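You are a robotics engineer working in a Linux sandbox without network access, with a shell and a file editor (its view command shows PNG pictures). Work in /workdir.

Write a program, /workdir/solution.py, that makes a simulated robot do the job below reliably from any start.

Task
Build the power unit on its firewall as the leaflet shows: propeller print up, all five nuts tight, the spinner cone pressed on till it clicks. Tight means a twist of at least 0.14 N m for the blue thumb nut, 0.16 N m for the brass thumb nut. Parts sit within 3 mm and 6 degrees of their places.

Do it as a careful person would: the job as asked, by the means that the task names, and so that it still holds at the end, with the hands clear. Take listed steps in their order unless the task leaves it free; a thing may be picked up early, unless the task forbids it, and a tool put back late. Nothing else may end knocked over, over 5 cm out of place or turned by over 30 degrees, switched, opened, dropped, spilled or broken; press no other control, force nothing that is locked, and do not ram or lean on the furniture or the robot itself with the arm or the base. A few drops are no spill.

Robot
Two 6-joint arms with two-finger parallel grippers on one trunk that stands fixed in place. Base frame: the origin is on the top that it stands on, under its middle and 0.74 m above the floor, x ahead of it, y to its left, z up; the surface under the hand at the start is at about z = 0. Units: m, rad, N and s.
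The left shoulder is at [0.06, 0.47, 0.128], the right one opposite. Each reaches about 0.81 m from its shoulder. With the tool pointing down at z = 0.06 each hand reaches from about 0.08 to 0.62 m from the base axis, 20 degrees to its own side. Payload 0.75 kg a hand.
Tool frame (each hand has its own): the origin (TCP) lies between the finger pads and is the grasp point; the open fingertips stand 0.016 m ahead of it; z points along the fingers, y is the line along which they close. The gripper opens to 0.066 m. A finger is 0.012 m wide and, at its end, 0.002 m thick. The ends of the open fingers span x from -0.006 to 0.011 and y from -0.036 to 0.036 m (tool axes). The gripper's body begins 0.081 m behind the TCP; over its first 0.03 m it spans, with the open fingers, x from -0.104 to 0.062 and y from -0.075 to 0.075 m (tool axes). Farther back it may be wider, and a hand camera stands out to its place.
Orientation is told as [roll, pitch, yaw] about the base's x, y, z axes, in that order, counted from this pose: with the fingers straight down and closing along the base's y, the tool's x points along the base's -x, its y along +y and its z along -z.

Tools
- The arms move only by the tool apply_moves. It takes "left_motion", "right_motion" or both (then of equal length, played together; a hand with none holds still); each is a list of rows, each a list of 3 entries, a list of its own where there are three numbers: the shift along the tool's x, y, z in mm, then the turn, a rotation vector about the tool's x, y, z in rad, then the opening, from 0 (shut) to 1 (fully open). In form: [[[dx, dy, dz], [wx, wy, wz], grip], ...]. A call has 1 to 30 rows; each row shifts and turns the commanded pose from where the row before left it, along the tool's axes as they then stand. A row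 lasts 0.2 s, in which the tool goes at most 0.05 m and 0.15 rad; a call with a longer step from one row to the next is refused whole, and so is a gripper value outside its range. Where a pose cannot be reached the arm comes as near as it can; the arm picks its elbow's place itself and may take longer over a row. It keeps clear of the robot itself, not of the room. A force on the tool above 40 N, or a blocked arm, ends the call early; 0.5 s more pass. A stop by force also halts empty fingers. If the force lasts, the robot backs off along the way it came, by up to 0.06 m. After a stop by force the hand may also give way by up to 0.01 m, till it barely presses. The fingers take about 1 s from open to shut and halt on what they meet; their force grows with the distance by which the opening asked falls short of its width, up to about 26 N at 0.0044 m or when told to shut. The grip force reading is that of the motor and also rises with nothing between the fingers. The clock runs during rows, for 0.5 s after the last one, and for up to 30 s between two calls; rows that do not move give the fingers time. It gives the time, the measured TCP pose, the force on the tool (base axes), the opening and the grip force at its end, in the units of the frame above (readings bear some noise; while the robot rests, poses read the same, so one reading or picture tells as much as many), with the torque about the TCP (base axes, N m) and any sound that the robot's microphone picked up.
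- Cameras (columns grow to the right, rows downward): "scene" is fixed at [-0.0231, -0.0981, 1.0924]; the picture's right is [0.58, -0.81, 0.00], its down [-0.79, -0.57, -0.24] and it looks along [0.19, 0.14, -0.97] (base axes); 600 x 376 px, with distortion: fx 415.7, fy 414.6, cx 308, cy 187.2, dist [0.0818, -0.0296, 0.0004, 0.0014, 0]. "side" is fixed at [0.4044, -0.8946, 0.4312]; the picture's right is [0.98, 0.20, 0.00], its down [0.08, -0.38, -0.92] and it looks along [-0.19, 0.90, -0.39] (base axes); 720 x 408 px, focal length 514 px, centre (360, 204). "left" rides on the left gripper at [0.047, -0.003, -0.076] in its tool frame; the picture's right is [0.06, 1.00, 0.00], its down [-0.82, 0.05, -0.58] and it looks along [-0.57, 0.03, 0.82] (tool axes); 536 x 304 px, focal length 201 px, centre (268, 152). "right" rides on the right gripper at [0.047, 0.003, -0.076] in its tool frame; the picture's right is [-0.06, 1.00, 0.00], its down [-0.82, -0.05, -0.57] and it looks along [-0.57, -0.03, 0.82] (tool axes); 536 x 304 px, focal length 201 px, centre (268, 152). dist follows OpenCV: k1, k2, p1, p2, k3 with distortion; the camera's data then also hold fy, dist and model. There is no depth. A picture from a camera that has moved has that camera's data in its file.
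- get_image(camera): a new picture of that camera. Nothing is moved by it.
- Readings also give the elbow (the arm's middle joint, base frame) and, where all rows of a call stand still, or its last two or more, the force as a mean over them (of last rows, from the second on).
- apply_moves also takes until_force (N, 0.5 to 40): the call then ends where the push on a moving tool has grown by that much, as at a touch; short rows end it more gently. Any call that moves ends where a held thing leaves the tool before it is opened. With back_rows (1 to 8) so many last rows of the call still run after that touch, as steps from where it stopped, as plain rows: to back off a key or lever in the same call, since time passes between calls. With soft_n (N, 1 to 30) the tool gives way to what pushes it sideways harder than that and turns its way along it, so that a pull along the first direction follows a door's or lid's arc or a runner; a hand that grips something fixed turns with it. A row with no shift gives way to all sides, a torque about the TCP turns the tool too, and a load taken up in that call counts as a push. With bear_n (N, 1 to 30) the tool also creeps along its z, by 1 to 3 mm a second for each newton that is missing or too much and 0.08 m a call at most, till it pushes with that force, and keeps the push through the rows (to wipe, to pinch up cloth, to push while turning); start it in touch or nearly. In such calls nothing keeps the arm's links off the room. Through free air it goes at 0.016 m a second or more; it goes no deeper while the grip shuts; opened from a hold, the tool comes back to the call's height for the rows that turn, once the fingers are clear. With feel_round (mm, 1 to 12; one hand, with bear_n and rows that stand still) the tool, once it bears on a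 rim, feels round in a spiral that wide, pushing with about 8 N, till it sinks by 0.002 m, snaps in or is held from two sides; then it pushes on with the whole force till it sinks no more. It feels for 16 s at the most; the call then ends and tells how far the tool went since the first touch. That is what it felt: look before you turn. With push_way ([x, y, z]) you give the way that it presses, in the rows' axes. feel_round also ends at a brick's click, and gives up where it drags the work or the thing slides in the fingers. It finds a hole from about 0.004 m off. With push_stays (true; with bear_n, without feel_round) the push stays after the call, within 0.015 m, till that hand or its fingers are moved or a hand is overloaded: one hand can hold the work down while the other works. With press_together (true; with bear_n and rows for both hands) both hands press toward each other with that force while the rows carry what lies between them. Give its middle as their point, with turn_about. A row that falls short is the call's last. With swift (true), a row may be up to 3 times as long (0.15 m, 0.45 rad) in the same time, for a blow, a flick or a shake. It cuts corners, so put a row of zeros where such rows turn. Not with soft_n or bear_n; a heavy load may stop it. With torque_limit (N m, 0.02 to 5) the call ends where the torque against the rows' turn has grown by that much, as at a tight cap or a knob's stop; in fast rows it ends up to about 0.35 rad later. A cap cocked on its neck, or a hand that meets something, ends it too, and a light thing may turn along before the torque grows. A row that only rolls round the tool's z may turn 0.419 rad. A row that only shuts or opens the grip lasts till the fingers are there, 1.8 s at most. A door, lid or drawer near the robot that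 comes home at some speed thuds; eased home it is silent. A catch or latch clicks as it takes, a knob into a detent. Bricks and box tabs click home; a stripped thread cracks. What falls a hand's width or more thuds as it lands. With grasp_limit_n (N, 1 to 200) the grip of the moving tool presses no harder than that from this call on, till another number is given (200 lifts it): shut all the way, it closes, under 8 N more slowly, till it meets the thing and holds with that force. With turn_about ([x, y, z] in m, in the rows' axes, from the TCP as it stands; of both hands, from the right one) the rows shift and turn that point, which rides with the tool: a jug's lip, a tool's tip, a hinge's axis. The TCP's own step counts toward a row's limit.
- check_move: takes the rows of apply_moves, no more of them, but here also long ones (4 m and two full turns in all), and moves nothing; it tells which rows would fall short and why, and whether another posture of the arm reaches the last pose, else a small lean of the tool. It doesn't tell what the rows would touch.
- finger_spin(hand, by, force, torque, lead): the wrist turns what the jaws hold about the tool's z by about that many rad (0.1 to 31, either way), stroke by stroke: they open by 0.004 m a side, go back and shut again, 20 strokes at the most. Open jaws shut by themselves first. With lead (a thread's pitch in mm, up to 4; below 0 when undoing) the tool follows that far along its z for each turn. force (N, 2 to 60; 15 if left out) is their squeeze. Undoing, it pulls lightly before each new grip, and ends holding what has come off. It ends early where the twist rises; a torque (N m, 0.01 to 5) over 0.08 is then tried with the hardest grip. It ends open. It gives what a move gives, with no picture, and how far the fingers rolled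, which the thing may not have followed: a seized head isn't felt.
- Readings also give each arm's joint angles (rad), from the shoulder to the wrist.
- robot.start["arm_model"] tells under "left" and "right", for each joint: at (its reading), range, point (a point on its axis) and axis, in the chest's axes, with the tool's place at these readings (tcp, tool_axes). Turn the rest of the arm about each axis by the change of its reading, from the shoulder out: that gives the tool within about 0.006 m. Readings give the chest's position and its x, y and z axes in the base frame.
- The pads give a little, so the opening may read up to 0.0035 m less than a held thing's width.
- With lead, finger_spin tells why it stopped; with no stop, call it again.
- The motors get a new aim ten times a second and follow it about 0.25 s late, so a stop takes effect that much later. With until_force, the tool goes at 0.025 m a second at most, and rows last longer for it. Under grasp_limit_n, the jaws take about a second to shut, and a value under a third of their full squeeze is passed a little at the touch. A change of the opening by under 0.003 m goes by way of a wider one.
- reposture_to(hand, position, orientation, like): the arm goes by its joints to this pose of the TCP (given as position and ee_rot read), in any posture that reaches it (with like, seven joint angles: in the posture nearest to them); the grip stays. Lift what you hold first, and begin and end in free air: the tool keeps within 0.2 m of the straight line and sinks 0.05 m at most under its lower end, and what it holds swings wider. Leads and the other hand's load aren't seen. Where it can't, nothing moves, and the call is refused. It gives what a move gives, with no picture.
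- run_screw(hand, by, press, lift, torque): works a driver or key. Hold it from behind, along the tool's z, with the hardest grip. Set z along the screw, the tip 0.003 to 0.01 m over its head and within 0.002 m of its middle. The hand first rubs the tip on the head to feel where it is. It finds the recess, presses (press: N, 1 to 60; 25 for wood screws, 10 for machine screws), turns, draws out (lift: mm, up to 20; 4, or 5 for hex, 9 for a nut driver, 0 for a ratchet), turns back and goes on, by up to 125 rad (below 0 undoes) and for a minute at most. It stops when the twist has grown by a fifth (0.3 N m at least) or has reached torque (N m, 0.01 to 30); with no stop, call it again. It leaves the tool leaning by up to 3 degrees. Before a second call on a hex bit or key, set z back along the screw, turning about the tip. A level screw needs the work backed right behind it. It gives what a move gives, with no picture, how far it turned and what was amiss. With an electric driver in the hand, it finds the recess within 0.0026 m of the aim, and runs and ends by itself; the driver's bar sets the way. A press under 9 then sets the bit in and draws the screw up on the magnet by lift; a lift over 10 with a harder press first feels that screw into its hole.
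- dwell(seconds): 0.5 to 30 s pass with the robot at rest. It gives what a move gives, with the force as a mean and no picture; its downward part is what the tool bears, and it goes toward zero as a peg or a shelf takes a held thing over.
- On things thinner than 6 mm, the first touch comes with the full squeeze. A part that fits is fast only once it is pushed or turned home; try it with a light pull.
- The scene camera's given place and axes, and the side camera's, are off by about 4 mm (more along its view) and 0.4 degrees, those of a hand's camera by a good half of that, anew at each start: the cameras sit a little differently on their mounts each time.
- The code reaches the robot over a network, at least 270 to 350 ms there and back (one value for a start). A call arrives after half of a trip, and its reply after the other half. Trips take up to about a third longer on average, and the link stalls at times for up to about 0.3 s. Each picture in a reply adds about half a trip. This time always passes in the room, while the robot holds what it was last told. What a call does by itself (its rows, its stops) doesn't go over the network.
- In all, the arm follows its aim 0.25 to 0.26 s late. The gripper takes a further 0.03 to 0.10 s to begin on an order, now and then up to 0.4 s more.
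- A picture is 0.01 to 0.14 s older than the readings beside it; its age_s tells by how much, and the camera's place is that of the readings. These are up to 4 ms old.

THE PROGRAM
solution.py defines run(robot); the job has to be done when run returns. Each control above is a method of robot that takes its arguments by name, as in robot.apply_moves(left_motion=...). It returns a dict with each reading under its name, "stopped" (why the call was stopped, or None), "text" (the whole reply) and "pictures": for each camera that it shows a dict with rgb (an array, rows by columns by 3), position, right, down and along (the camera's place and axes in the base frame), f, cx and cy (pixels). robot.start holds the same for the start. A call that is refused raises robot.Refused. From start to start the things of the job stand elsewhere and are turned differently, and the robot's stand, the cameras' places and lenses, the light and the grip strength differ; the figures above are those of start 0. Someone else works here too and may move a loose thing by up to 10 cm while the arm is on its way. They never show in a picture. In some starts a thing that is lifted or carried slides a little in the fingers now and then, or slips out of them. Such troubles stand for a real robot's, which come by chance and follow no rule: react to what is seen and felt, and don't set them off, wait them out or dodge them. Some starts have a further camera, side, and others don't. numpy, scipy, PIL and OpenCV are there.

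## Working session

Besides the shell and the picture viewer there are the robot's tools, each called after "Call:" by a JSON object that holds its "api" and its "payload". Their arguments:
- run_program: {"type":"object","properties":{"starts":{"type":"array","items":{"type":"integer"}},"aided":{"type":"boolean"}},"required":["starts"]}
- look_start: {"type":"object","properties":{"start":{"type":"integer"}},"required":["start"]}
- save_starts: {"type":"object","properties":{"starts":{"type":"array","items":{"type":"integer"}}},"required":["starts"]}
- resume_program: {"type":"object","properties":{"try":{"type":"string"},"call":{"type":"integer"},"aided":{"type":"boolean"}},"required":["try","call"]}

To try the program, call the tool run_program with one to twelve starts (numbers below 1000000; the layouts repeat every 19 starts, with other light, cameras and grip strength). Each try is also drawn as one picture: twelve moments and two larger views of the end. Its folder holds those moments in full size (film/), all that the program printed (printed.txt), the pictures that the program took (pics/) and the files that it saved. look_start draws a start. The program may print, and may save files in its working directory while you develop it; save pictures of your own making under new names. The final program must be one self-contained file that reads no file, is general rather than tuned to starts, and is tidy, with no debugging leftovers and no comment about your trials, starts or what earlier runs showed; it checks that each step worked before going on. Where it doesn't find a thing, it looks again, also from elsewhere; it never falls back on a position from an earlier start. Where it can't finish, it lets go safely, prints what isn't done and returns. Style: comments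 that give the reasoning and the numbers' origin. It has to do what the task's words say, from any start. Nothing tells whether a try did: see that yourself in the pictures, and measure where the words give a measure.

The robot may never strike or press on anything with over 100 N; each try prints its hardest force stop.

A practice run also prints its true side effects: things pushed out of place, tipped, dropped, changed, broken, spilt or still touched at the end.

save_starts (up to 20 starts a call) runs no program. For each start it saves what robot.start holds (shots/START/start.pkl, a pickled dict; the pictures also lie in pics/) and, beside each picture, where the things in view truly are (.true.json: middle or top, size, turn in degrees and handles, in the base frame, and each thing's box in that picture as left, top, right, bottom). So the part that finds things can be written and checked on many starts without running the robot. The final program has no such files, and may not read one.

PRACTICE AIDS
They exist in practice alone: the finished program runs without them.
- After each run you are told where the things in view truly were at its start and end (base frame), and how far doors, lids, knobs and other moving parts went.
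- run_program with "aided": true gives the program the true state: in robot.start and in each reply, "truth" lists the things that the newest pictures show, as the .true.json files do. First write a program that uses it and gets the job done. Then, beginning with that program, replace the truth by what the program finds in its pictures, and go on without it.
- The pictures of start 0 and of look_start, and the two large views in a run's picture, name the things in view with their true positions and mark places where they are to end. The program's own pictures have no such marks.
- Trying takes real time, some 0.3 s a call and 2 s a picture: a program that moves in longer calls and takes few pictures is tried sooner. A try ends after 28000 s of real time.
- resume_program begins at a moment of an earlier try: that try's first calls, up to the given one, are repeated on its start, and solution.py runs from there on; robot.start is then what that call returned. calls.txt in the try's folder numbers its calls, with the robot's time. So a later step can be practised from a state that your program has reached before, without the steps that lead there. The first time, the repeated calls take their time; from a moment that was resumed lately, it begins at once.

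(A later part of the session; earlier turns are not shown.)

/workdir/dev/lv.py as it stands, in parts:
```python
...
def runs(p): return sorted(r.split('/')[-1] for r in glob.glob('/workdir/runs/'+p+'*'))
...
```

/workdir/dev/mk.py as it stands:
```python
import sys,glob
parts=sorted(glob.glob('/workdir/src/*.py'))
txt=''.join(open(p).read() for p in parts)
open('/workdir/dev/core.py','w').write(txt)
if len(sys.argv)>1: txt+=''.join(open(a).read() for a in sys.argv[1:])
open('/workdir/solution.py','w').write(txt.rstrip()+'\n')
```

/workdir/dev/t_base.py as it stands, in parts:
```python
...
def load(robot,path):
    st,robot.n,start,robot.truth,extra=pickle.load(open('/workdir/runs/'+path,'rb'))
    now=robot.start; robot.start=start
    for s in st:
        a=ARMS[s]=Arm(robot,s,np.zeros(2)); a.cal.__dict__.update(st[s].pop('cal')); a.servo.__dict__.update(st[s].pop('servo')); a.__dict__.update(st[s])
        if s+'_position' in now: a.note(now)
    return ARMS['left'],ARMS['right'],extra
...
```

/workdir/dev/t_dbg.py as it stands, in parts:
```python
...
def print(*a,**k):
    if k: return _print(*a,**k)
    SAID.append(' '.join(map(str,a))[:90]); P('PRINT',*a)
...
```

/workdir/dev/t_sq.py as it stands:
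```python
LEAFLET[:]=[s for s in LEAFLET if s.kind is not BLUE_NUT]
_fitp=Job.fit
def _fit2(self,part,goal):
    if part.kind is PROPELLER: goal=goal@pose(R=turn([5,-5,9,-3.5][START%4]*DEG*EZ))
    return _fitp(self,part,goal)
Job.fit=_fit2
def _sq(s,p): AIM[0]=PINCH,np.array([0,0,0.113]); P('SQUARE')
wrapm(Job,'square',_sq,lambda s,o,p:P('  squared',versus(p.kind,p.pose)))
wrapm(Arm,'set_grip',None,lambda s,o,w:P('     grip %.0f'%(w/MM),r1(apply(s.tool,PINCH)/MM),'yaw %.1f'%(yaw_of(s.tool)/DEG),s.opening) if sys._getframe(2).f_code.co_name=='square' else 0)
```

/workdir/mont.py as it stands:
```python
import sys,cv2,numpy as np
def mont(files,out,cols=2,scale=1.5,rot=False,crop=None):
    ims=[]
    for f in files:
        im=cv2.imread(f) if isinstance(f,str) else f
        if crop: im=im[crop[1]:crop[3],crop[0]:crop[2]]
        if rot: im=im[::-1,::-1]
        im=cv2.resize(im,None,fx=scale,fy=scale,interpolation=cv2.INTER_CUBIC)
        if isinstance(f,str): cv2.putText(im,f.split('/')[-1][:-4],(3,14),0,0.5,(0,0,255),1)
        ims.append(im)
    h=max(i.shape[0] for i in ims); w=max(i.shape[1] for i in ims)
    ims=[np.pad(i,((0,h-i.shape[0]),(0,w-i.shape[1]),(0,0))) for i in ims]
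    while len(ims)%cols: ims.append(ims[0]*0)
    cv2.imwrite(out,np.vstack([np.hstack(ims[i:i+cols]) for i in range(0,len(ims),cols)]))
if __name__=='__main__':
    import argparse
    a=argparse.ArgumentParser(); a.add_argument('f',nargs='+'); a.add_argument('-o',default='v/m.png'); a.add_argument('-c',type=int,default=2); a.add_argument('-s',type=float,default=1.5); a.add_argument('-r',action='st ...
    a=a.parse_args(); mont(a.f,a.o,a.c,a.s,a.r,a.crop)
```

```bash
cd /workdir && cat > dev/n3.py <<'E'
from lv import *
for r in runs(sys.argv[1]):
    st,L=pickle.load(open('runs/'+r+'/log.pkl','rb')); out=[]
    for l in L:
        if l[0]=='view' and l[2]['truth']:
            T=l[2]['truth']; p=[t for t in T if 'wooden' in t['name'] and t['centre'][2]>0.1 and t['centre'][2]<0.116]
            g=lambda n:[t['yaw'] for t in T if n in t['name'] and t['centre'][2]>0.09]
            if p: out.append('%d%s:%g/%s/%s'%(l[2]['n'],l[2]['tag'][:2],p[0]['yaw']%180,*[('%g'%(x[0]%90) if x else '-') for x in (g('electric'),g('backplate'))]))
    o=[x for i,x in enumerate(out) if i==0 or x.split(':')[1]!=out[i-1].split(':')[1]]
    print(r[-8:],' '.join(o))
E
timeout 250 python3 dev/n3.py 022; timeout 280 python3 dev/n3.py 020
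```

```text
start117 232on:85/0/89 243on:89/0/89 266on:90/0/89 287on:90/0/0 366ch:93/89/89
start130 268on:98/0/88 282on:90/0/88 427ch:99/89/85
start134 242on:97/0/19 254on:90/0/22 281on:91/0/22 388ch:102/89/26 422on:101/0/26
start140 235ga:90/0/14 263on:94/0/13 278on:91/0/13 304on:90/0/13 405ch:98/0/12
start203 268ga:90/0/5 296on:87/0/5 307on:90/0/5 436ch:95/0/5
start205 294ga:90/0/16 325on:86/0/16 336on:91/0/16 386on:91/0/15 460ch:94/89/15
start115 802ga:90/1/16 833on:91/1/16 859on:92/1/16 987on:91/1/16
start117 671on:90/89/0 829ch:89/89/89
start119 783on:90/1/5 808on:92/1/5
start120 687on:90/0/75 708on:92/0/75 730on:92/0/76
start121 922ga:89/89/16 953on:90/89/16 1110ch:90/89/15
start123 720on:90/0/4
start124 762on:90/0/89
start128 919on:90/0/1 942on:90/0/2 1087on:90/0/1
start129 654ga:90/0/12 685on:90/0/9
start130 889on:89/0/88 1019ch:88/0/87
start134 
start140 665ga:89/0/14 693on:87/0/16
```

```bash
cd /workdir && sed -i '1d' dev/t_sq.py && head -3 dev/t_sq.py && python3 dev/mk.py dev/t_dbg.py dev/t_job.py dev/t_sq.py && python3 -c "import ast;ast.parse(open('solution.py').read())"
```

```text
_fitp=Job.fit
def _fit2(self,part,goal):
    if part.kind is PROPELLER: goal=goal@pose(R=turn([5,-5,9,-3.5][START%4]*DEG*EZ))
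```

Call:
{"api": "run_program", "payload": {"starts": [140,134,205,130], "aided": true}}

```text
start 140: the program ran to its end; ended at 1667 s after 874 calls; force stops 0; side effects: none; picture: runs/023_start140/film.png
truly, at the start (base frame, m): motor spacer middle [0.345, 0.224, 0.025], turned 95.0 degrees; motor spacer middle [0.3, 0.233, 0.025], turned 125.0 degrees; motor spacer middle [0.239, -0.027, 0.025], turned 178.0 degrees; motor spacer middle [0.475, -0.032, 0.025], turned 65.0 degrees; electric motor middle [0.455, 0.221, 0.051], turned -68.0 degrees; spinner backplate middle [0.267, -0.11, 0.024], turned -90.0 degrees; wooden propeller middle [0.447, -0.22, 0.028], turned -84.0 degrees; propeller washer middle [0.267, -0.195, 0.024], turned -90.0 degrees; blue thumb nut middle [0.297, 0.428, 0.018], turned 131.0 degrees; blue thumb nut middle [0.214, 0.242, 0.018], turned 173.0 degrees; blue thumb nut middle [0.167, 0.289, 0.006], turned -177.0 degrees; blue thumb nut middle [0.237, 0.163, 0.018], turned 138.0 degrees; brass thumb nut middle [0.361, -0.146, 0.018], turned 15.0 degrees; spinner cone middle [0.248, -0.255, 0.04], turned -151.0 degrees; firewall stand middle [0.377, 0.04, 0.044], turned -90.0 degrees; power unit project board middle [0.357, 0.04, 0.014], turned -90.0 degrees
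truly, at the end (base frame, m): motor spacer middle [0.414, 0.078, 0.046], turned 90.0 degrees; motor spacer middle [0.339, 0.078, 0.046], turned 116.0 degrees; motor spacer middle [0.414, 0.004, 0.046], turned 165.0 degrees; motor spacer middle [0.34, 0.004, 0.046], turned 82.0 degrees; electric motor middle [0.376, 0.041, 0.098], turned -90.0 degrees; spinner backplate middle [0.376, 0.041, 0.105], turned -72.0 degrees; wooden propeller middle [0.377, 0.042, 0.112], turned -89.0 degrees; blue thumb nut middle [0.339, 0.077, 0.069], turned 53.0 degrees; blue thumb nut middle [0.34, 0.003, 0.069], turned -178.0 degrees; blue thumb nut middle [0.413, 0.078, 0.069], turned 103.0 degrees; blue thumb nut middle [0.414, 0.004, 0.069], turned 109.0 degrees; brass thumb nut middle [0.376, 0.041, 0.127], turned 32.0 degrees; spinner cone middle [0.376, 0.041, 0.135], turned 89.0 degrees; white signal plug middle [0.387, -0.742, 0.005], turned -90.0 degrees; white signal lead middle [0.281, -0.77, 0.002]; white signal plug middle [0.387, -0.798, 0.005], turned -90.0 degrees
The power unit is built. ; | t 1667

start 134: the program ran to its end; ended at 2096 s after 1051 calls; force stops 0; side effects: none; picture: runs/023_start134/film.png
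truly, at the start (base frame, m): motor spacer middle [0.167, 0.084, 0.013], turned -137.0 degrees; motor spacer middle [0.195, 0.402, 0.025], turned 95.0 degrees; motor spacer middle [0.519, 0.35, 0.025], turned -106.0 degrees; motor spacer middle [0.395, -0.143, 0.025], turned 50.0 degrees; electric motor middle [0.462, 0.259, 0.051], turned 163.0 degrees; spinner backplate middle [0.267, -0.11, 0.024], turned -90.0 degrees; wooden propeller middle [0.447, -0.22, 0.028], turned -84.0 degrees; propeller washer middle [0.267, -0.195, 0.024], turned -90.0 degrees; blue thumb nut middle [0.309, 0.296, 0.018], turned -145.0 degrees; blue thumb nut middle [0.491, 0.422, 0.018], turned 153.0 degrees; blue thumb nut middle [0.257, 0.21, 0.018], turned 113.0 degrees; blue thumb nut middle [0.248, 0.296, 0.018], turned -20.0 degrees; brass thumb nut middle [0.383, -0.399, 0.018], turned -74.0 degrees; spinner cone middle [0.167, -0.218, 0.028], turned -2.0 degrees; firewall stand middle [0.377, 0.04, 0.044], turned -90.0 degrees; power unit project board middle [0.357, 0.04, 0.014], turned -90.0 degrees
truly, at the end (base frame, m): motor spacer middle [0.338, 0.004, 0.046], turned -124.0 degrees; motor spacer middle [0.413, 0.078, 0.046], turned -164.0 degrees; motor spacer middle [0.413, 0.005, 0.046], turned 61.0 degrees; electric motor middle [0.375, 0.042, 0.098], turned 180.0 degrees; spinner backplate middle [0.383, 0.179, 0.038], turned -60.0 degrees; wooden propeller middle [0.447, -0.22, 0.028], turned -84.0 degrees; propeller washer middle [0.267, -0.195, 0.024], turned -90.0 degrees; blue thumb nut middle [0.338, 0.004, 0.069], turned -175.0 degrees; blue thumb nut middle [0.338, 0.078, 0.069], turned 125.0 degrees; blue thumb nut middle [0.412, 0.004, 0.069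], turned 143.0 degrees; blue thumb nut middle [0.412, 0.078, 0.069], turned 0.0 degrees; brass thumb nut middle [0.383, -0.399, 0.018], turned -74.0 degrees; spinner cone middle [0.167, -0.218, 0.028], turned -2.0 degrees; white signal plug middle [0.387, -0.742, 0.005], turned -90.0 degrees; white signal lead middle [0.281, -0.77, 0.002]; white signal plug middle [0.387, -0.798, 0.005], turned -90.0 degrees
left arm: stopped in row 8 (left hand): the held thing left the tool; the commanded pose i ; Stopped: a backplate was not found. ; Not done: backplate, propeller, washer, brass nut, cone. ; | t 2096

start 205: the program ran to its end; ended at 1772 s after 894 calls; force stops 0; side effects: none; picture: runs/023_start205/film.png
truly, at the start (base frame, m): motor spacer middle [0.173, 0.214, 0.006], turned 90.0 degrees; motor spacer middle [0.184, 0.353, 0.013], turned -46.0 degrees; motor spacer middle [0.244, 0.382, 0.025], turned -101.0 degrees; motor spacer middle [0.52, 0.124, 0.025], turned -152.0 degrees; electric motor middle [0.479, 0.238, 0.051], turned 7.0 degrees; spinner backplate middle [0.267, -0.06, 0.024], turned -90.0 degrees; wooden propeller middle [0.447, -0.17, 0.028], turned -84.0 degrees; propeller washer middle [0.267, -0.145, 0.024], turned -90.0 degrees; blue thumb nut middle [0.231, 0.419, 0.018], turned 156.0 degrees; blue thumb nut middle [0.307, 0.281, 0.018], turned 94.0 degrees; blue thumb nut middle [0.472, 0.104, 0.018], turned 96.0 degrees; blue thumb nut middle [0.406, 0.371, 0.018], turned -43.0 degrees; brass thumb nut middle [0.352, -0.044, 0.018], turned -176.0 degrees; spinner cone middle [0.362, -0.156, 0.04], turned 168.0 degrees; firewall stand middle [0.377, 0.09, 0.044], turned -90.0 degrees; power unit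 project board middle [0.357, 0.09, 0.014], turned -90.0 degrees
truly, at the end (base frame, m): motor spacer middle [0.339, 0.053, 0.046], turned 153.0 degrees; motor spacer middle [0.413, 0.128, 0.046], turned -26.0 degrees; motor spacer middle [0.339, 0.128, 0.046], turned -130.0 degrees; motor spacer middle [0.414, 0.053, 0.046], turned 172.0 degrees; electric motor middle [0.376, 0.091, 0.098], turned 1.0 degrees; spinner backplate middle [0.377, 0.091, 0.105], turned -74.0 degrees; wooden propeller middle [0.377, 0.091, 0.112], turned -89.0 degrees; propeller washer middle [0.377, 0.091, 0.119], turned -86.0 degrees; blue thumb nut middle [0.339, 0.128, 0.069], turned 76.0 degrees; blue thumb nut middle [0.339, 0.054, 0.069], turned 61.0 degrees; blue thumb nut middle [0.413, 0.054, 0.069], turned 74.0 degrees; blue thumb nut middle [0.413, 0.128, 0.069], turned -146.0 degrees; brass thumb nut middle [0.376, 0.091, 0.127], turned 118.0 degrees; spinner cone middle [0.377, 0.091, 0.135], turned 89.0 degrees; white signal plug middle [0.387, -0.692, 0.005], turned -90.0 degrees; white signal lead middle [0.281, -0.72, 0.002]
The power unit is built. ; | t 1772

start 130: the program ran to its end; ended at 1939 s after 1042 calls; force stops 0; side effects: none; picture: runs/023_start130/film.png
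truly, at the start (base frame, m): motor spacer middle [0.12, 0.104, 0.013], turned -90.0 degrees; motor spacer middle [0.311, 0.427, 0.025], turned -114.0 degrees; motor spacer middle [0.132, -0.032, 0.013], turned 9.0 degrees; motor spacer middle [0.131, -0.212, 0.013], turned -128.0 degrees; electric motor middle [0.463, 0.272, 0.051], turned 170.0 degrees; spinner backplate middle [0.217, -0.16, 0.024], turned -90.0 degrees; wooden propeller middle [0.397, -0.27, 0.028], turned -84.0 degrees; propeller washer middle [0.217, -0.245, 0.024], turned -90.0 degrees; blue thumb nut middle [0.483, 0.393, 0.006], turned -177.0 degrees; blue thumb nut middle [0.175, 0.255, 0.018], turned 84.0 degrees; blue thumb nut middle [0.255, 0.268, 0.018], turned -107.0 degrees; blue thumb nut middle [0.196, 0.186, 0.018], turned -130.0 degrees; brass thumb nut middle [0.322, -0.215, 0.018], turned 140.0 degrees; spinner cone middle [0.382, -0.571, 0.019], turned 104.0 degrees; firewall stand middle [0.327, -0.01, 0.044], turned -90.0 degrees; power unit project board middle [0.307, -0.01, 0.014], turned -90.0 degrees
truly, at the end (base frame, m): motor spacer middle [0.364, 0.027, 0.046], turned -54.0 degrees; motor spacer middle [0.289, 0.028, 0.046], turned -171.0 degrees; motor spacer middle [0.364, -0.047, 0.046], turned -60.0 degrees; motor spacer middle [0.289, -0.047, 0.046], turned -59.0 degrees; electric motor middle [0.327, -0.01, 0.098], turned 180.0 degrees; spinner backplate middle [0.327, -0.01, 0.105], turned -94.0 degrees; wooden propeller middle [0.328, -0.01, 0.112], turned -90.0 degrees; propeller washer middle [0.327, -0.01, 0.119], turned -86.0 degrees; blue thumb nut middle [0.29, 0.027, 0.069], turned 127.0 degrees; blue thumb nut middle [0.364, 0.027, 0.069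], turned 47.0 degrees; blue thumb nut middle [0.363, -0.047, 0.069], turned -4.0 degrees; blue thumb nut middle [0.289, -0.047, 0.069], turned -156.0 degrees; brass thumb nut middle [0.327, -0.01, 0.127], turned 157.0 degrees; spinner cone middle [0.327, -0.01, 0.135], turned 88.0 degrees; white signal plug middle [0.337, -0.792, 0.005], turned -90.0 degrees; white signal lead middle [0.231, -0.82, 0.002]
the blue nut is not where it was seen; trying again ; The power unit is built. ; | t 1939
```

```bash
cd /workdir && awk '/STEP backplate/,/END/' runs/023_start134/out.txt | grep -v "fit gauge" | cut -c1-230 | head -70; ls runs/023_start134/film
```

```text
763 1404 38 STEP backplate
763 1404 38 INSPECT backplate
768 1420 38   inspected at [-109.9, -149.7, 23.9] tilt 0.0 ERR [0.1, 0.3, -0.1] true tilt 0
768 1420 41   plan direct left cost 1.4 lean 18/18 goal [0.0, 0.0, 103.0] tilt 0 q [0.95, 0.4, 1.25, -0.01, 1.16, -0.14]
772 1434 41      fit take [0.93] merit 38 d [0.3, -0.3, -0.2] [0.6, 0.2, 0.1]
773 1436 41      glide to z 29.9 off [0.1, 0.8, 1.0] F [0.9, -3.7, 3.9]
774 1438 41      glide to z 23.9 off [-0.1, 0.7, -0.8] F [-4.7, 14.2, -0.4]
776 1442 41   taken opening 0.0496 pinch [1.9, 0.0, 11.3]
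778 1446 41   gauged at [-0.6, -1.8, 151.4] tilt 0.1 ERR [0.4, 0.2, 0.4] true tilt 1 bias [-0.4, -0.1, -0.2]
780 1449 41      glide to z 144.0 off [-0.5, -0.2, 0.8] F [6.6, -9.7, 1.7]
781 1450 41      glide to z 141.0 off [-0.5, -0.2, -0.3] F [5.8, -9.3, 2.0]
782 1451 41      glide to z 139.7 off [-0.0, -0.6, 0.8] F [5.7, -8.6, 2.2]
783 1452 41      glide to z 139.4 off [-0.1, -0.4, 1.0] F [5.4, -7.2, 2.4]
784 1454 41      glide to z 139.4 off [0.2, -0.3, 0.5] F [5.1, -9.0, 2.1]
785 1455 41      glide to z 131.0 off [0.6, -0.9, 5.9] F [5.0, -6.1, 7.6]
786 1457 41      bear 3  6.0 off [0.8, -1.1, 5.9] F [4.3, -4.9, 6.8]
786 1457 41   pressed False [0.8, -1.1, 33.9]
788 1459 41   gauged at [-0.8, -1.3, 157.8] tilt 1.7 ERR [0.2, -0.3, -0.2] true tilt 2 bias [-0.4, -0.3, -0.3]
790 1463 41      glide to z 144.0 off [0.2, -0.9, 1.7] F [1.3, -1.3, 3.1]
791 1464 41      glide to z 141.0 off [-0.2, -0.2, -0.0] F [0.4, -0.2, 2.2]
792 1466 41      glide to z 131.0 off [0.3, -1.2, 4.4] F [1.7, -2.4, 13.4]
793 1468 41      bear 3  6.0 off [-0.3, -0.6, 3.0] F [-1.0, 0.8, 7.2]
794 1471 41    >>  stopped in row 8 (left hand): the held thing left the tool
794 1471 41 PRINT left arm: stopped in row 8 (left hand): the held thing left the tool; the commanded pose is now the measured one; trying again
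794 1471 41   RECOVER 0.0105
797 1477 42   gauged at [2.7, 147.3, 100.7] tilt 3.0 ERR [-7.3, 12.3, -17.3] true tilt 90 bias [-0.2, -0.3, 0.1]
799 1481 42      glide to z 21.2 off [0.4, -0.6, -1.8] F [-1.5, 0.5, 9.9]
800 1483 42      bear 2  8.0 off [0.5, -0.7, -1.8] F [-0.3, -0.9, 5.7]
802 1487 42   put down
802 1487 42 INSPECT backplate
809 1504 43   HUNT backplate (array([0.00054831, 0.14924992, 0.01540849]),) {'surveys': 0}
824 1536 45   hunted False None
824 1536 45   HUNT backplate () {}
824 1536 45 SURVEY ['backplate']
849 1593 46    look right True [ 0.1  1.1 -0.3] [-0.03  0.01  0.02]
851 1596 46    look right True [ 0.2  1.1 -0.3] [0.02 0.09 0.01]
853 1600 47    look right True [-0.4  1.3 -0. ] [-0.    0.07  0.03]
855 1605 47    look right True [0.3 1.4 0. ] [0.01 0.08 0.1 ]
857 1608 47    look right True [-0.   1.4 -0.4] [ 0.   -0.03 -0.  ]
857 1608 48 SURVEY ['backplate']
891 1693 51 SURVEY ['backplate']
911 1752 53    look right True [-0.7  1.1 -0.1] [-0.07 -0.08  0.04]
919 1774 53    look right True [-0.6  1.3  0.1] [-0.    0.02  0.  ]
921 1780 53    look right True [-0.   1.1 -0.9] [ 0.02  0.2  -0.01]
925 1787 54   hunted True at [25.8, 438.0, 2.6] tilt 61.3 ERR [19.8, 299.0, -35.4] true tilt 90
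933 1808 55   HUNT backplate (array([0.02578999, 0.43798843, 0.00257879]),) {'surveys': 0}
948 1842 56   hunted False None
948 1842 56   HUNT backplate () {}
948 1842 56 SURVEY ['backplate']
973 1896 58    look right True [ 0.4  1.1 -0.3] [ 0.05  0.06 -0.05]
981 1917 59    look right True [-1.1  0.8 -0. ] [-0.02 -0.07 -0.04]
981 1917 59 SURVEY ['backplate']
1001 1970 61    look right True [ 1.1  0.4 -0.1] [-0.01  0.03  0.03]
1011 1990 62    look right True [-0.5  1.1 -0.3] [-0.04  0.04 -0.02]
1013 1994 62    look right True [ 0.5  1.4 -0.1] [0.03 0.11 0.02]
1015 1998 62    look right True [ 0.5  1.3 -0.4] [-0.02  0.01  0.08]
1015 1998 63 SURVEY ['backplate']
1039 2060 65    look right True [-1.4 -1.  -0.8] [-0.06  0.05 -0.12]
1044 2077 65    look right True [-0.5  1.2 -0.2] [-0.04  0.05 -0.02]
1046 2083 65    look right True [ 0.   1.  -0.6] [-0.07  0.1   0.05]
1050 2091 66   hunted False None
1050 2091 66 PRINT Stopped: a backplate was not found.
1051 2096 67 PRINT Not done: backplate, propeller, washer, brass nut, cone.
1051 2096 67 END
00_0s.png
01_57s.png
02_110s.png
03_193s.png
04_313s.png
05_487s.png
06_742s.png
07_917s.png
08_1130s.png
09_1389s.png
10_1715s.png
11_2096s.png
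```

View /workdir/runs/023_start134/film.png

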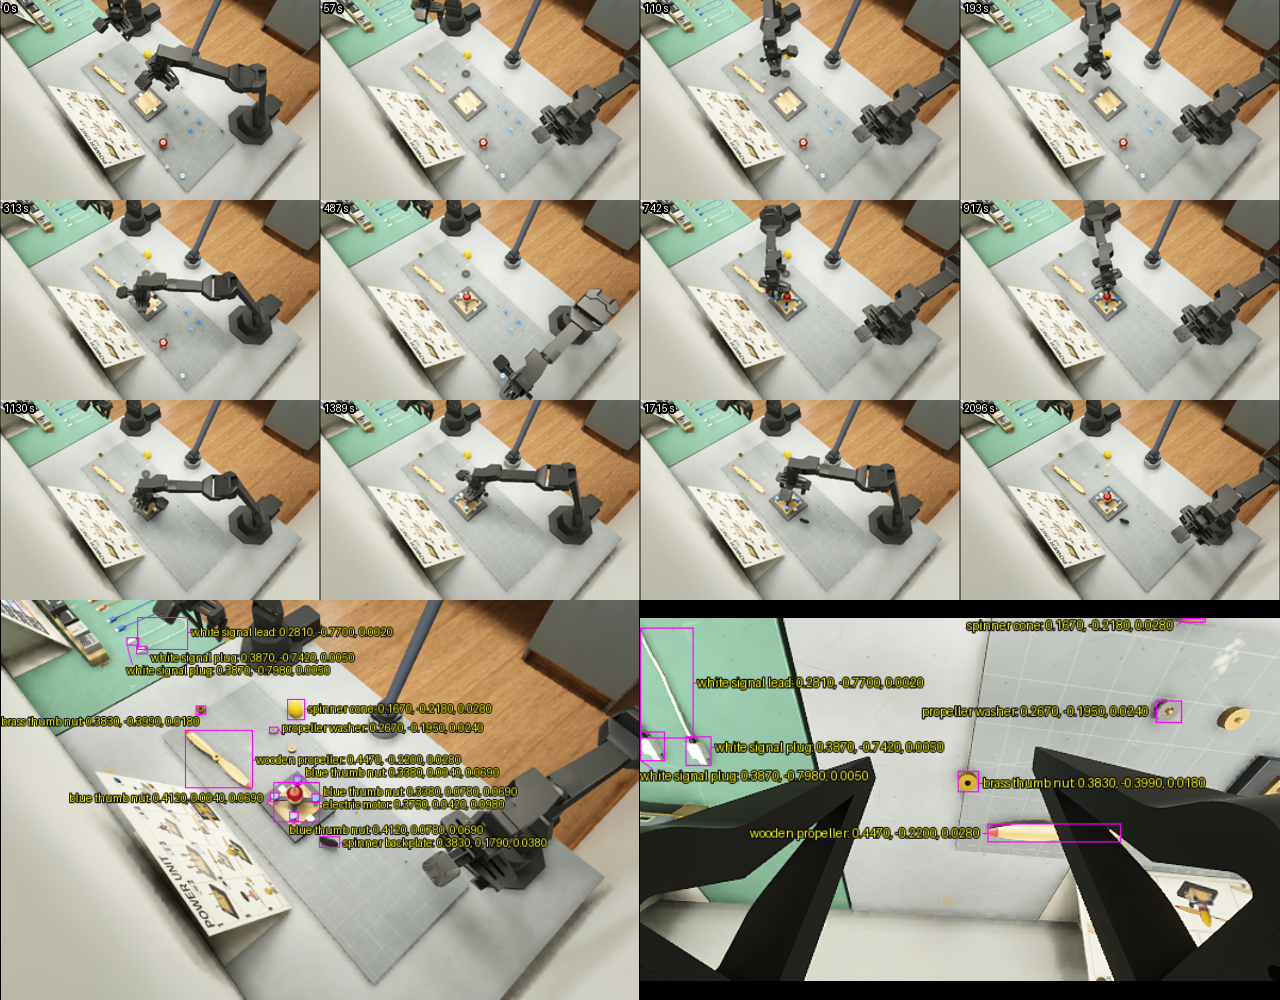

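```bash
cd /workdir && grep -E " stand " runs/023_start134/out.txt | cut -c1-120; cat > dev/n4.py <<'E'
from lv import *
import re
rows=[];N={}
for r in runs('018')+runs('020')+runs('022')+runs('023'):
    lines=open('runs/'+r+'/out.txt').read().split('\n'); step=''
    for i,l in enumerate(lines):
        if 'STEP' in l: step=l.split('STEP ')[1]
        m=re.search(r'glide to z (131\.0|69\.0) off \[(\S+), (\S+), (\S+)\] F \[.*, (\S+)\]',l)
        if m and not any('SCREW' in x for x in lines[i-4:i]):
            N.setdefault(step,[]).append(float(m.group(4)))
            if 'bear 3  6.0' in lines[i+1]:
                z=float(re.search(r'off \[\S+, \S+, (\S+)\]',lines[i+1]).group(1))
                nxt=[x for x in lines[i+2:i+9] if 'pressed' in x or 'PRINT' in x][:1]
                rows.append((step,z,r,m.group(2),m.group(3),m.group(4),m.group(5),nxt and ' '.join(nxt[0].split()[3:8])))
for x in sorted(rows): print(*x)
for k,v in N.items(): print(k,len(v),np.histogram(v,[-9,0,1,1.5,2,2.5,3,4,5,20])[0])
E
timeout 200 python3 dev/n4.py; grep -l "resume\|log.pkl" dev/t_*.py
```

```text
453 865 32   stand [0.0, 0.1, -0.1] ([0.0, 0.0], -1.0)
561 1046 34   stand [0.0, 0.1, -0.1] ([0.0, 0.0], -1.0)
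662 1225 36   stand [0.0, 0.1, -0.1] ([-1.0, 0.0], 0.0)
763 1404 38   stand [0.0, 0.1, -0.1] ([-1.0, 0.0], 0.0)
backplate -14.5 022_start130 0.7 0.2 3.7 10.4 pressed True [0.7, 0.6, -0.4]
backplate -9.9 020_start119 0.5 0.8 4.2 6.7 pressed True [-0.1, -0.1, -0.1]
backplate -6.1 018_start107 0.5 0.1 4.0 5.4 pressed True [0.2, -0.5, -0.4]
backplate 3.0 023_start134 0.3 -1.2 4.4 13.4 PRINT left arm: stopped in
backplate 3.9 020_start120 0.5 0.1 4.2 4.7 pressed False [0.6, 0.2, 31.9]
backplate 4.0 018_start97 0.1 -0.3 4.2 5.6 pressed False [0.3, -0.2, 32.0]
backplate 5.4 023_start140 -0.0 -0.2 5.8 13.3 pressed False [0.0, 0.1, 33.4]
backplate 5.5 020_start115 -0.2 -0.1 5.7 10.7 pressed False [-0.1, -0.1, 33.5]
backplate 5.7 023_start140 0.3 0.0 6.1 12.4 pressed False [0.3, 0.2, 33.7]
backplate 5.9 023_start134 0.6 -0.9 5.9 7.6 pressed False [0.8, -1.1, 33.9]
backplate 6.3 023_start140 1.9 -2.6 6.3 14.7 pressed False [2.8, -2.1, 34.3]
blue nut -3.3 018_start107 0.2 1.3 3.9 13.0 pressed True [0.4, 0.0, -2.2]
blue nut -2.5 023_start205 0.4 -0.2 3.2 2.5 pressed True [0.7, -0.2, -1.5]
blue nut -2.3 023_start134 0.1 -0.2 3.6 1.4 pressed True [0.5, -0.4, -1.4]
blue nut -2.1 023_start134 0.8 -1.1 3.5 1.9 pressed True [0.5, -1.0, -1.1]
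blue nut -1.9 018_start102 0.4 -0.4 4.4 4.9 pressed True [0.5, 0.2, -1.0]
blue nut -1.9 018_start108 0.6 -0.9 4.3 13.6 pressed True [0.2, -0.1, -1.0]
blue nut -1.8 020_start129 0.4 -1.0 4.8 9.2 pressed True [0.3, -0.3, -0.8]
blue nut -1.7 018_start97 1.4 1.8 4.2 11.4 pressed True [1.0, 0.4, -0.7]
blue nut -1.7 020_start119 0.8 1.0 3.3 1.7 pressed True [-0.0, 0.7, -0.7]
blue nut -1.4 018_start99 -0.1 -0.3 3.1 2.6 pressed True [-0.3, -0.2, -0.4]
blue nut -1.4 020_start129 0.6 -0.8 5.1 9.3 pressed True [0.4, -0.2, -0.3]
blue nut -1.3 023_start130 0.6 -0.4 3.6 1.2 pressed True [0.2, -0.8, -0.3]
blue nut -1.2 018_start113 0.7 -0.9 5.2 7.4 pressed True [0.2, -0.3, -0.2]
blue nut -1.2 018_start98 0.8 -1.3 4.8 13.4 pressed True [0.5, -0.1, -0.2]
blue nut -1.2 020_start128 0.6 -0.6 5.3 6.2 pressed True [0.2, 0.3, -0.2]
blue nut -1.2 020_start128 0.8 -0.5 5.3 6.3 pressed True [0.5, -0.3, -0.3]
blue nut -1.1 018_start107 0.8 -0.6 5.1 6.6 pressed True [-0.2, -0.5, -0.1]
blue nut -1.1 020_start115 0.4 -0.2 4.6 3.2 pressed True [0.1, 0.3, -0.1]
blue nut -1.1 023_start140 0.2 -0.1 5.3 5.4 pressed True [-0.0, 0.0, -0.1]
blue nut -1.0 020_start129 1.6 -1.8 4.3 14.6 pressed True [0.4, -0.7, -0.0]
blue nut -0.8 018_start106 0.3 -0.3 5.1 6.6 pressed True [-0.3, -0.1, 0.2]
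blue nut -0.8 018_start112 0.3 -0.7 4.2 2.0 pressed True [1.1, -0.9, 0.1]
blue nut -0.7 020_start115 0.1 -0.6 3.6 2.4 pressed True [0.1, -0.3, 0.2]
blue nut -0.4 018_start95 0.4 0.2 3.5 3.1 pressed True [0.5, 0.0, 0.6]
blue nut -0.3 018_start99 1.0 -0.9 4.3 4.2 pressed True [0.9, 0.0, -1.0]
blue nut 0.6 018_start112 0.4 -1.1 5.2 6.6 pressed True [-0.1, -0.5, -0.2]
blue nut 1.6 020_start117 0.9 -1.5 5.9 12.8 pressed True [0.7, -0.2, 0.3]
blue nut 2.9 020_start123 -0.2 -0.3 5.1 10.3 pressed True [-0.2, -0.1, 0.3]
blue nut 4.4 020_start129 0.7 -0.8 5.3 4.6 pressed False [0.3, -0.8, 5.4]
blue nut 4.7 018_start98 0.6 -0.8 5.2 8.7 pressed False [0.7, -1.0, 5.7]
blue nut 4.8 020_start119 0.4 -1.2 5.0 7.7 pressed False [0.4, -1.0, 5.8]
blue nut 5.1 020_start123 0.3 -0.8 5.8 12.1 pressed False [0.3, -0.2, 6.1]
blue nut 5.2 020_start140 0.6 -0.6 5.4 4.4 pressed False [0.5, -0.4, 6.2]
blue nut 5.3 023_start140 1.1 -1.1 5.5 5.5 pressed False [0.9, -1.0, 6.3]
blue nut 5.5 018_start98 0.5 -0.5 5.9 8.5 pressed False [0.3, -0.2, 6.5]
blue nut 5.7 018_start103 -0.1 -0.4 5.7 3.1 pressed False [0.2, -0.4, 6.7]
blue nut 6.2 018_start100 1.4 -2.0 9.9 2.8 pressed False [1.9, -2.4, 7.2]
blue nut 6.2 020_start128 2.4 -3.1 6.2 7.1 pressed False [2.4, -3.0, 7.2]
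blue nut 6.4 020_start117 1.0 -1.8 6.4 8.0 pressed False [1.0, -1.7, 7.4]
blue nut 6.5 020_start117 0.7 -2.0 6.5 7.2 pressed False [0.5, -1.9, 7.5]
blue nut 6.8 020_start123 0.4 -2.0 6.8 5.0 pressed False [0.5, -2.2, 7.8]
brass nut -2.0 022_start140 0.3 0.6 5.2 4.4 pressed True [1.2, 0.2, -0.2]
brass nut 4.4 020_start129 2.1 -1.8 4.6 10.3 pressed False [1.9, -1.7, 6.4]
motor -10.4 020_start128 0.8 0.5 3.7 1.8 pressed True [0.1, 0.1, -0.3]
motor -10.2 023_start205 0.5 -0.3 3.1 2.3 pressed True [0.1, -0.3, -0.3]
motor -7.8 018_start97 0.6 0.9 3.6 1.6 pressed True [0.9, 1.1, -0.2]
motor 3.7 023_start134 0.5 -0.9 4.6 4.1 pressed False [0.6, -0.5, 13.7]
motor 5.2 020_start119 0.9 -1.3 5.7 9.3 pressed False [0.8, -1.0, 15.2]
propeller -14.0 018_start107 -0.1 0.1 3.6 4.0 pressed True [0.4, -0.0, -0.0]
propeller -8.0 020_start120 0.4 0.4 4.5 7.0 pressed True [-0.0, 0.6, -0.3]
propeller -6.9 018_start97 0.6 0.6 3.8 6.0 pressed True [0.2, 0.9, -1.0]
propeller -2.7 022_start134 1.2 1.3 3.7 8.2 pressed True [0.4, 0.5, -2.0]
propeller -0.4 023_start130 0.4 -0.1 5.5 7.2 pressed True [0.5, -0.2, 0.7]
propeller 3.8 020_start130 -0.0 0.5 5.5 6.6 pressed False [-0.2, 0.1, 27.8]
propeller 4.7 018_start97 -1.0 -0.2 4.7 6.0 pressed False [-1.1, -0.4, 28.7]
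spacer -16.1 022_start117 0.3 -0.5 3.9 2.5 pressed True [-0.0, -1.1, -0.2]
spacer -15.1 018_start107 0.3 0.5 4.0 1.7 pressed True [0.5, 0.5, -0.5]
spacer -12.1 018_start112 0.1 -0.8 4.9 3.4 pressed True [0.4, -0.4, 0.1]
spacer -11.9 020_start115 0.3 0.2 3.6 2.1 pressed True [0.9, -0.7, 0.1]
spacer -11.1 018_start98 0.6 -0.6 3.4 1.2 pressed True [0.2, -0.7, 0.6]
spacer -9.5 020_start119 0.6 0.4 3.2 2.1 pressed True [0.0, 0.6, 0.2]
spacer -8.2 020_start121 0.1 0.6 5.1 4.8 pressed True [0.6, 1.2, -0.2]
spacer -6.1 020_start140 0.6 -1.3 5.2 13.9 pressed True [0.2, 0.0, 0.5]
spacer -2.1 018_start113 0.6 -1.2 5.7 7.6 pressed True [0.6, -1.7, -0.2]
spacer -0.2 018_start108 1.2 -1.1 4.7 11.7 pressed True [0.2, 0.1, 1.8]
spacer -0.0 022_start140 0.4 -1.5 5.3 12.3 pressed True [0.1, 0.0, 0.8]
spacer 1.5 022_start203 0.8 -0.8 4.7 8.0 pressed True [1.0, -1.5, -0.6]
spacer 2.8 018_start99 0.5 -0.6 6.0 9.0 pressed True [0.8, -0.7, 0.5]
spacer 3.9 018_start99 0.3 -0.5 4.9 5.5 pressed False [-0.0, -0.6, 38.9]
spacer 4.4 018_start98 0.3 -0.7 5.4 5.1 pressed False [0.5, -0.4, 39.4]
spacer 4.6 018_start98 0.7 -1.8 5.6 10.8 pressed False [1.1, -2.3, 39.6]
spacer 4.9 018_start95 0.6 -1.1 5.3 7.0 pressed False [1.1, -1.8, 39.9]
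spacer 5.1 020_start124 0.2 -0.8 5.2 5.7 pressed False [0.2, -0.8, 40.1]
spacer 5.4 020_start115 0.7 -0.8 5.6 8.3 pressed False [0.5, -0.8, 40.4]
spacer 5.6 022_start140 0.4 -0.8 5.9 7.4 pressed False [0.4, -0.6, 40.6]
spacer 6.8 018_start102 0.9 0.7 6.9 6.0 pressed False [0.7, 0.6, 41.8]
washer -11.8 018_start95 0.4 0.2 3.2 4.0 pressed True [0.4, 0.2, 1.1]
washer -10.5 020_start120 0.5 0.3 4.7 3.6 pressed True [0.8, 0.3, 2.5]
washer -10.2 023_start130 0.3 -0.4 5.0 0.6 pressed True [0.0, -0.4, 0.7]
washer -9.6 023_start205 0.7 -0.0 3.2 3.8 pressed True [0.9, -0.3, 3.4]
washer 0.4 022_start130 -0.1 0.1 5.3 4.0 pressed True [0.2, 0.9, 0.5]
washer 1.0 020_start124 -0.0 0.6 4.9 6.2 pressed True [-0.1, 0.3, 1.4]
washer 4.4 020_start129 1.7 0.0 5.2 13.0 pressed False [1.3, -0.0, 17.4]
washer 4.6 018_start108 0.4 -1.3 4.7 10.3 pressed False [0.1, -1.2, 17.6]
spacer 142 [52 35 17  6  5  5  5  5 12]
motor 35 [7 7 5 3 6 2 3 1 1]
blue nut 121 [24 27 10  7  8  3 10  9 23]
backplate 39 [10  7  2  6  2  1  1  5  5]
propeller 32 [11  7  5  1  0  1  3  2  2]
washer 32 [10  9  2  1  2  0  2  3  3]
brass nut 31 [14  5  2  1  4  3  0  1  1]
cone 30 [20  6  1  2  0  1  0  0  0]
dev/t_base.py
dev/t_dbg.py
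dev/t_survey.py
```

```bash
cd /workdir && grep -h -B2 "RECOVER" runs/01[5-9]_*/out.txt runs/02*/out.txt | grep -E "RECOVER|PRINT" | cut -c1-110 | paste - - | grep -v "not where" | awk '{$1=$2=$3="";print}' | cut -c1-170; cat > dev/n5.py <<'E'
from lv import *
for r in runs('015')+runs('018')+runs('020')+runs('022')+runs('023'):
    try: st,L=pickle.load(open('runs/'+r+'/log.pkl','rb'))
    except Exception: continue
    C=[l for l in L if l[0] not in('view','fit')]
    for i,c in enumerate(C):
        if 'left the tool' in str(c[2].get('stopped')):
            s='left' if 'left_motion' in c[1] else 'right'
            print(r,i+1,[(d[2].get(s+'_opening'),d[2].get(s+'_grasp_force')) for d in C[i-1:i+7] if d[0]=='apply_moves' and s+'_motion' in d[1]])
E
timeout 500 python3 dev/n5.py
```

```text
   PRINT right arm: stopped in row 1 (right hand): the held thing left the tool; the commanded pose is 450 927 32 RECOVER 0.0
   PRINT a blue nut is stiff but not down; trying again 630 1254 34 RECOVER 0.0323
   PRINT a blue nut is stiff but not down; trying again 654 1289 34 RECOVER 0.0323
   PRINT the fingers don't hold the blue nut; trying again 319 666 27 RECOVER 0.0
   PRINT the fingers don't hold the blue nut; trying again 364 753 28 RECOVER 0.0
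   PRINT the fingers don't hold the blue nut; trying again 384 789 28 RECOVER 0.0
   PRINT left arm: stopped in row 9 (left hand): the held thing left the tool; the commanded pose is n 193 393 19 RECOVER 0.0
   PRINT left arm: out of reach; trying again 232 484 23 RECOVER 0.0378
   PRINT left arm: out of reach; trying again 242 510 25 RECOVER 0.0378
   PRINT left arm: out of reach; trying again 254 542 26 RECOVER 0.0378
   PRINT left arm: out of reach; trying again 264 570 28 RECOVER 0.0378
   PRINT left arm: out of reach; trying again 274 595 29 RECOVER 0.0378
   PRINT no clear way for the left arm; trying again 281 617 31 RECOVER 0.0657
   PRINT no clear way for the right arm; trying again 95 227 17 RECOVER 0.066
   PRINT right arm: stopped in row 3 (right hand): the held thing left the tool; the commanded pose i 514 1030 38 RECOVER 0.0
   PRINT the fingers don't hold the blue nut; trying again 526 1048 38 RECOVER 0.0133
   PRINT the fingers don't hold the blue nut; trying again 537 1069 39 RECOVER 0.0
   PRINT right arm: stopped in row 3 (right hand): the held thing left the tool; the commanded pose i 616 1208 40 RECOVER 0.0
   PRINT the spacer has been moved; trying again 125 273 15 RECOVER 0.0309
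   PRINT the fingers don't hold the blue nut; trying again 428 897 35 RECOVER 0.0
   PRINT the fingers don't hold the blue nut; trying again 440 919 35 RECOVER 0.0
   PRINT the fingers don't hold the blue nut; trying again 451 940 36 RECOVER 0.0
   PRINT the fingers don't hold the blue nut; trying again 451 921 36 RECOVER 0.0
   PRINT the fingers don't hold the blue nut; trying again 463 940 36 RECOVER 0.0
   PRINT a blue nut is stiff but not down; trying again 492 984 36 RECOVER 0.0319
   PRINT the blue nut has been moved; trying again 242 533 30 RECOVER 0.0376
   PRINT the fingers don't hold the blue nut; trying again 624 1331 49 RECOVER 0.0
   PRINT right arm: stopped in row 3 (right hand): the held thing left the tool; the commanded pose i 699 1472 50 RECOVER 0.0
   PRINT the fingers don't hold the cone; trying again 922 1889 59 RECOVER 0.0422
   PRINT the fingers don't hold the cone; trying again 923 1893 59 RECOVER 0.0422
   PRINT the fingers don't hold the cone; trying again 924 1894 59 RECOVER 0.0422
   PRINT the fingers don't hold the cone; trying again 925 1896 59 RECOVER 0.0422
   PRINT the fingers don't hold the cone; trying again 926 1898 60 RECOVER 0.0422
   PRINT the fingers don't hold the cone; trying again 927 1900 60 RECOVER 0.0422
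   PRINT the blue nut has been moved; trying again 361 770 29 RECOVER 0.038
   PRINT the fingers don't hold the blue nut; trying again 470 981 33 RECOVER 0.0
   PRINT left arm: stopped in row 1 (left hand): the held thing left the tool; the commanded pose is 524 1086 33 RECOVER 0.0
   PRINT the fingers don't hold the blue nut; trying again 535 1107 34 RECOVER 0.0
   PRINT right arm: stopped in row 9 (right hand): the held thing left the tool; the commanded pose is 175 360 18 RECOVER 0.0
   PRINT right arm: stopped in row 1 (right hand): the held thing left the tool; the commanded pose i 726 1422 40 RECOVER 0.0
   PRINT the fingers don't hold the brass nut; trying again 755 1472 41 RECOVER 0.0067
   PRINT the fingers don't hold the brass nut; trying again 771 1500 41 RECOVER 0.0069
   PRINT left arm: stopped in row 3 (left hand): the held thing left the tool; the commanded pose is n 420 843 28 RECOVER 0.0
   PRINT the washer has turned in the fingers; trying again 685 1354 38 RECOVER 0.0204
   PRINT no hand can take the washer where it lies; trying again 697 1381 47 RECOVER 0.0659
   PRINT no hand can take the washer where it lies; trying again 703 1408 54 RECOVER 0.0659
   PRINT no hand can take the washer where it lies; trying again 707 1423 59 RECOVER 0.0659
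   PRINT no hand can take the washer where it lies; trying again 711 1438 65 RECOVER 0.0659
   PRINT no hand can take the washer where it lies; trying again 715 1454 72 RECOVER 0.0659
   PRINT left arm: stopped in row 9 (left hand): the held thing left the tool; the commanded pose is n 216 459 20 RECOVER 0.0
   PRINT the blue nut has been moved; trying again 349 739 40 RECOVER 0.0379
   PRINT the spacer has been moved; trying again 69 162 12 RECOVER 0.031
   PRINT the spacer has been moved; trying again 71 175 14 RECOVER 0.031
   PRINT the spacer has been moved; trying again 95 214 15 RECOVER 0.0308
   PRINT the propeller has been moved; trying again 718 1380 40 RECOVER 0.0399
   PRINT no clear way for the right arm; trying again 929 1784 57 RECOVER 0.0479
   PRINT the blue nut has been moved; trying again 228 478 27 RECOVER 0.0381
   PRINT the spacer has been moved; trying again 172 396 25 RECOVER 0.0309
   PRINT left arm: out of reach; trying again 132 306 24 RECOVER 0.066
   PRINT left arm: out of reach; trying again 133 307 24 RECOVER 0.066
   PRINT left arm: out of reach; trying again 134 308 25 RECOVER 0.066
   PRINT left arm: stopped in row 8 (left hand): the held thing left the tool; the commanded pose is 794 1471 41 RECOVER 0.0105
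015_start76 450 [(0.0173, 32.5), (0.0, 25.3), (0.0198, 0.0), (0.0198, 0.2), (0.032, 0.0), (0.032, 0.0), (0.032, 0.1)]
015_start76 475 [(0.0182, 32.7), (0.0, 25.4), (0.0, 24.3), (0.025, 0.0), (0.025, 0.0), (0.0182, 33.4), (0.0182, 33.0), (0.0182, 33.1)]
015_start77 360 [(0.0181, 33.3), (0.0, 25.4), (0.0, 25.1), (0.0251, 0.1), (0.0251, 0.1), (0.0, 26.0), (0.02, 0.2), (0.02, 0.1)]
015_start77 397 [(0.0176, 32.7), (0.0, 26.1), (0.0, 25.5), (0.0251, 0.1), (0.0251, 0.1), (0.0, 25.6), (0.0, 25.9)]
015_start80 193 [(0.0408, 30.3), (0.0, 15.0), (0.066, 0.1), (0.066, 0.1), (0.066, 0.0)]
015_start81 514 [(0.0183, 33.0), (0.0, 24.9), (0.0201, 0.1), (0.0201, 0.0), (0.0319, 0.0), (0.0319, 0.1), (0.0319, 0.1)]
015_start81 616 [(0.0174, 33.6), (0.0, 25.0), (0.0201, 0.1), (0.0201, 0.1), (0.0319, 0.0), (0.0319, 0.0), (0.0319, 0.1)]
015_start82 411 [(0.018, 22.9), (0.0, 17.9), (0.0, 18.5), (0.025, 0.1), (0.025, 0.0), (0.018, 23.0), (0.018, 22.8), (0.018, 23.2)]
015_start82 424 [(0.0184, 23.0), (0.0, 18.1), (0.0, 18.0), (0.0228, 0.1), (0.0252, 0.5), (0.0, 18.3), (0.0162, 0.2), (0.0201, 0.0)]
015_start88 620 [(0.0182, 32.7), (0.0, 25.4), (0.0, 25.2), (0.0247, 0.0), (0.0247, 0.1), (0.0, 25.9), (0.0201, 0.1), (0.0201, 0.0)]
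015_start88 699 [(0.0171, 33.2), (0.0, 25.4), (0.0201, 0.1), (0.0201, 0.0), (0.0319, 0.0), (0.0319, 0.1), (0.0319, 0.0)]
015_start89 466 [(0.0182, 29.5), (0.0, 21.9), (0.0, 22.1), (0.0248, 0.2), (0.025, 0.0), (0.0, 23.5), (0.0196, 0.0), (0.02, 0.1)]
015_start89 513 [(0.0184, 29.8), (0.0, 22.0), (0.0, 22.8), (0.025, 0.0), (0.025, 0.1), (0.0176, 30.4), (0.0175, 30.4), (0.0173, 30.0)]
015_start89 524 [(0.0016, 12.4), (0.0, 23.6), (0.02, 0.1), (0.02, 0.0), (0.032, 0.1), (0.032, 0.1), (0.032, 0.0)]
015_start89 582 [(0.0182, 30.3), (0.0, 23.4), (0.0, 24.1), (0.025, 0.5), (0.0263, 3.8), (0.0, 22.9), (0.0, 22.7)]
015_start90 175 [(0.0407, 33.1), (0.0, 17.4), (0.066, 0.0), (0.066, 0.1), (0.066, 0.0)]
015_start90 726 [(0.0, 18.0), (0.0, 25.3), (0.02, 0.1), (0.02, 0.1), (0.037, 0.1), (0.037, 0.1), (0.037, 0.1)]
015_start90 788 [(0.0069, 32.8), (0.0, 25.4)]
015_start91 420 [(0.0174, 33.1), (0.0, 26.0), (0.02, 0.0), (0.02, 0.0), (0.0321, 0.0), (0.0321, 0.1), (0.0321, 0.1)]
015_start92 216 [(0.0408, 33.3), (0.0, 18.0), (0.0658, 0.0), (0.0658, 0.1), (0.0658, 0.1)]
018_start100 659 [(0.0181, 32.8), (0.0, 24.4), (0.0251, 0.2), (0.0251, 0.0), (0.0251, 0.1), (0.0251, 0.0), (0.0251, 0.0), (0.0251, 0.0)]
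020_start115 338 [(0.0182, 29.8), (0.0, 22.9), (0.0248, 0.0), (0.0248, 0.1), (0.0248, 0.0), (0.0248, 0.0), (0.0248, 0.1), (0.0248, 0.1)]
023_start134 794 [(0.0496, 26.1), (0.0105, 25.8), (0.0105, 25.5), (0.0032, 25.7), (0.0032, 26.1), (0.0032, 26.1), (0.0032, 26.5)]
```

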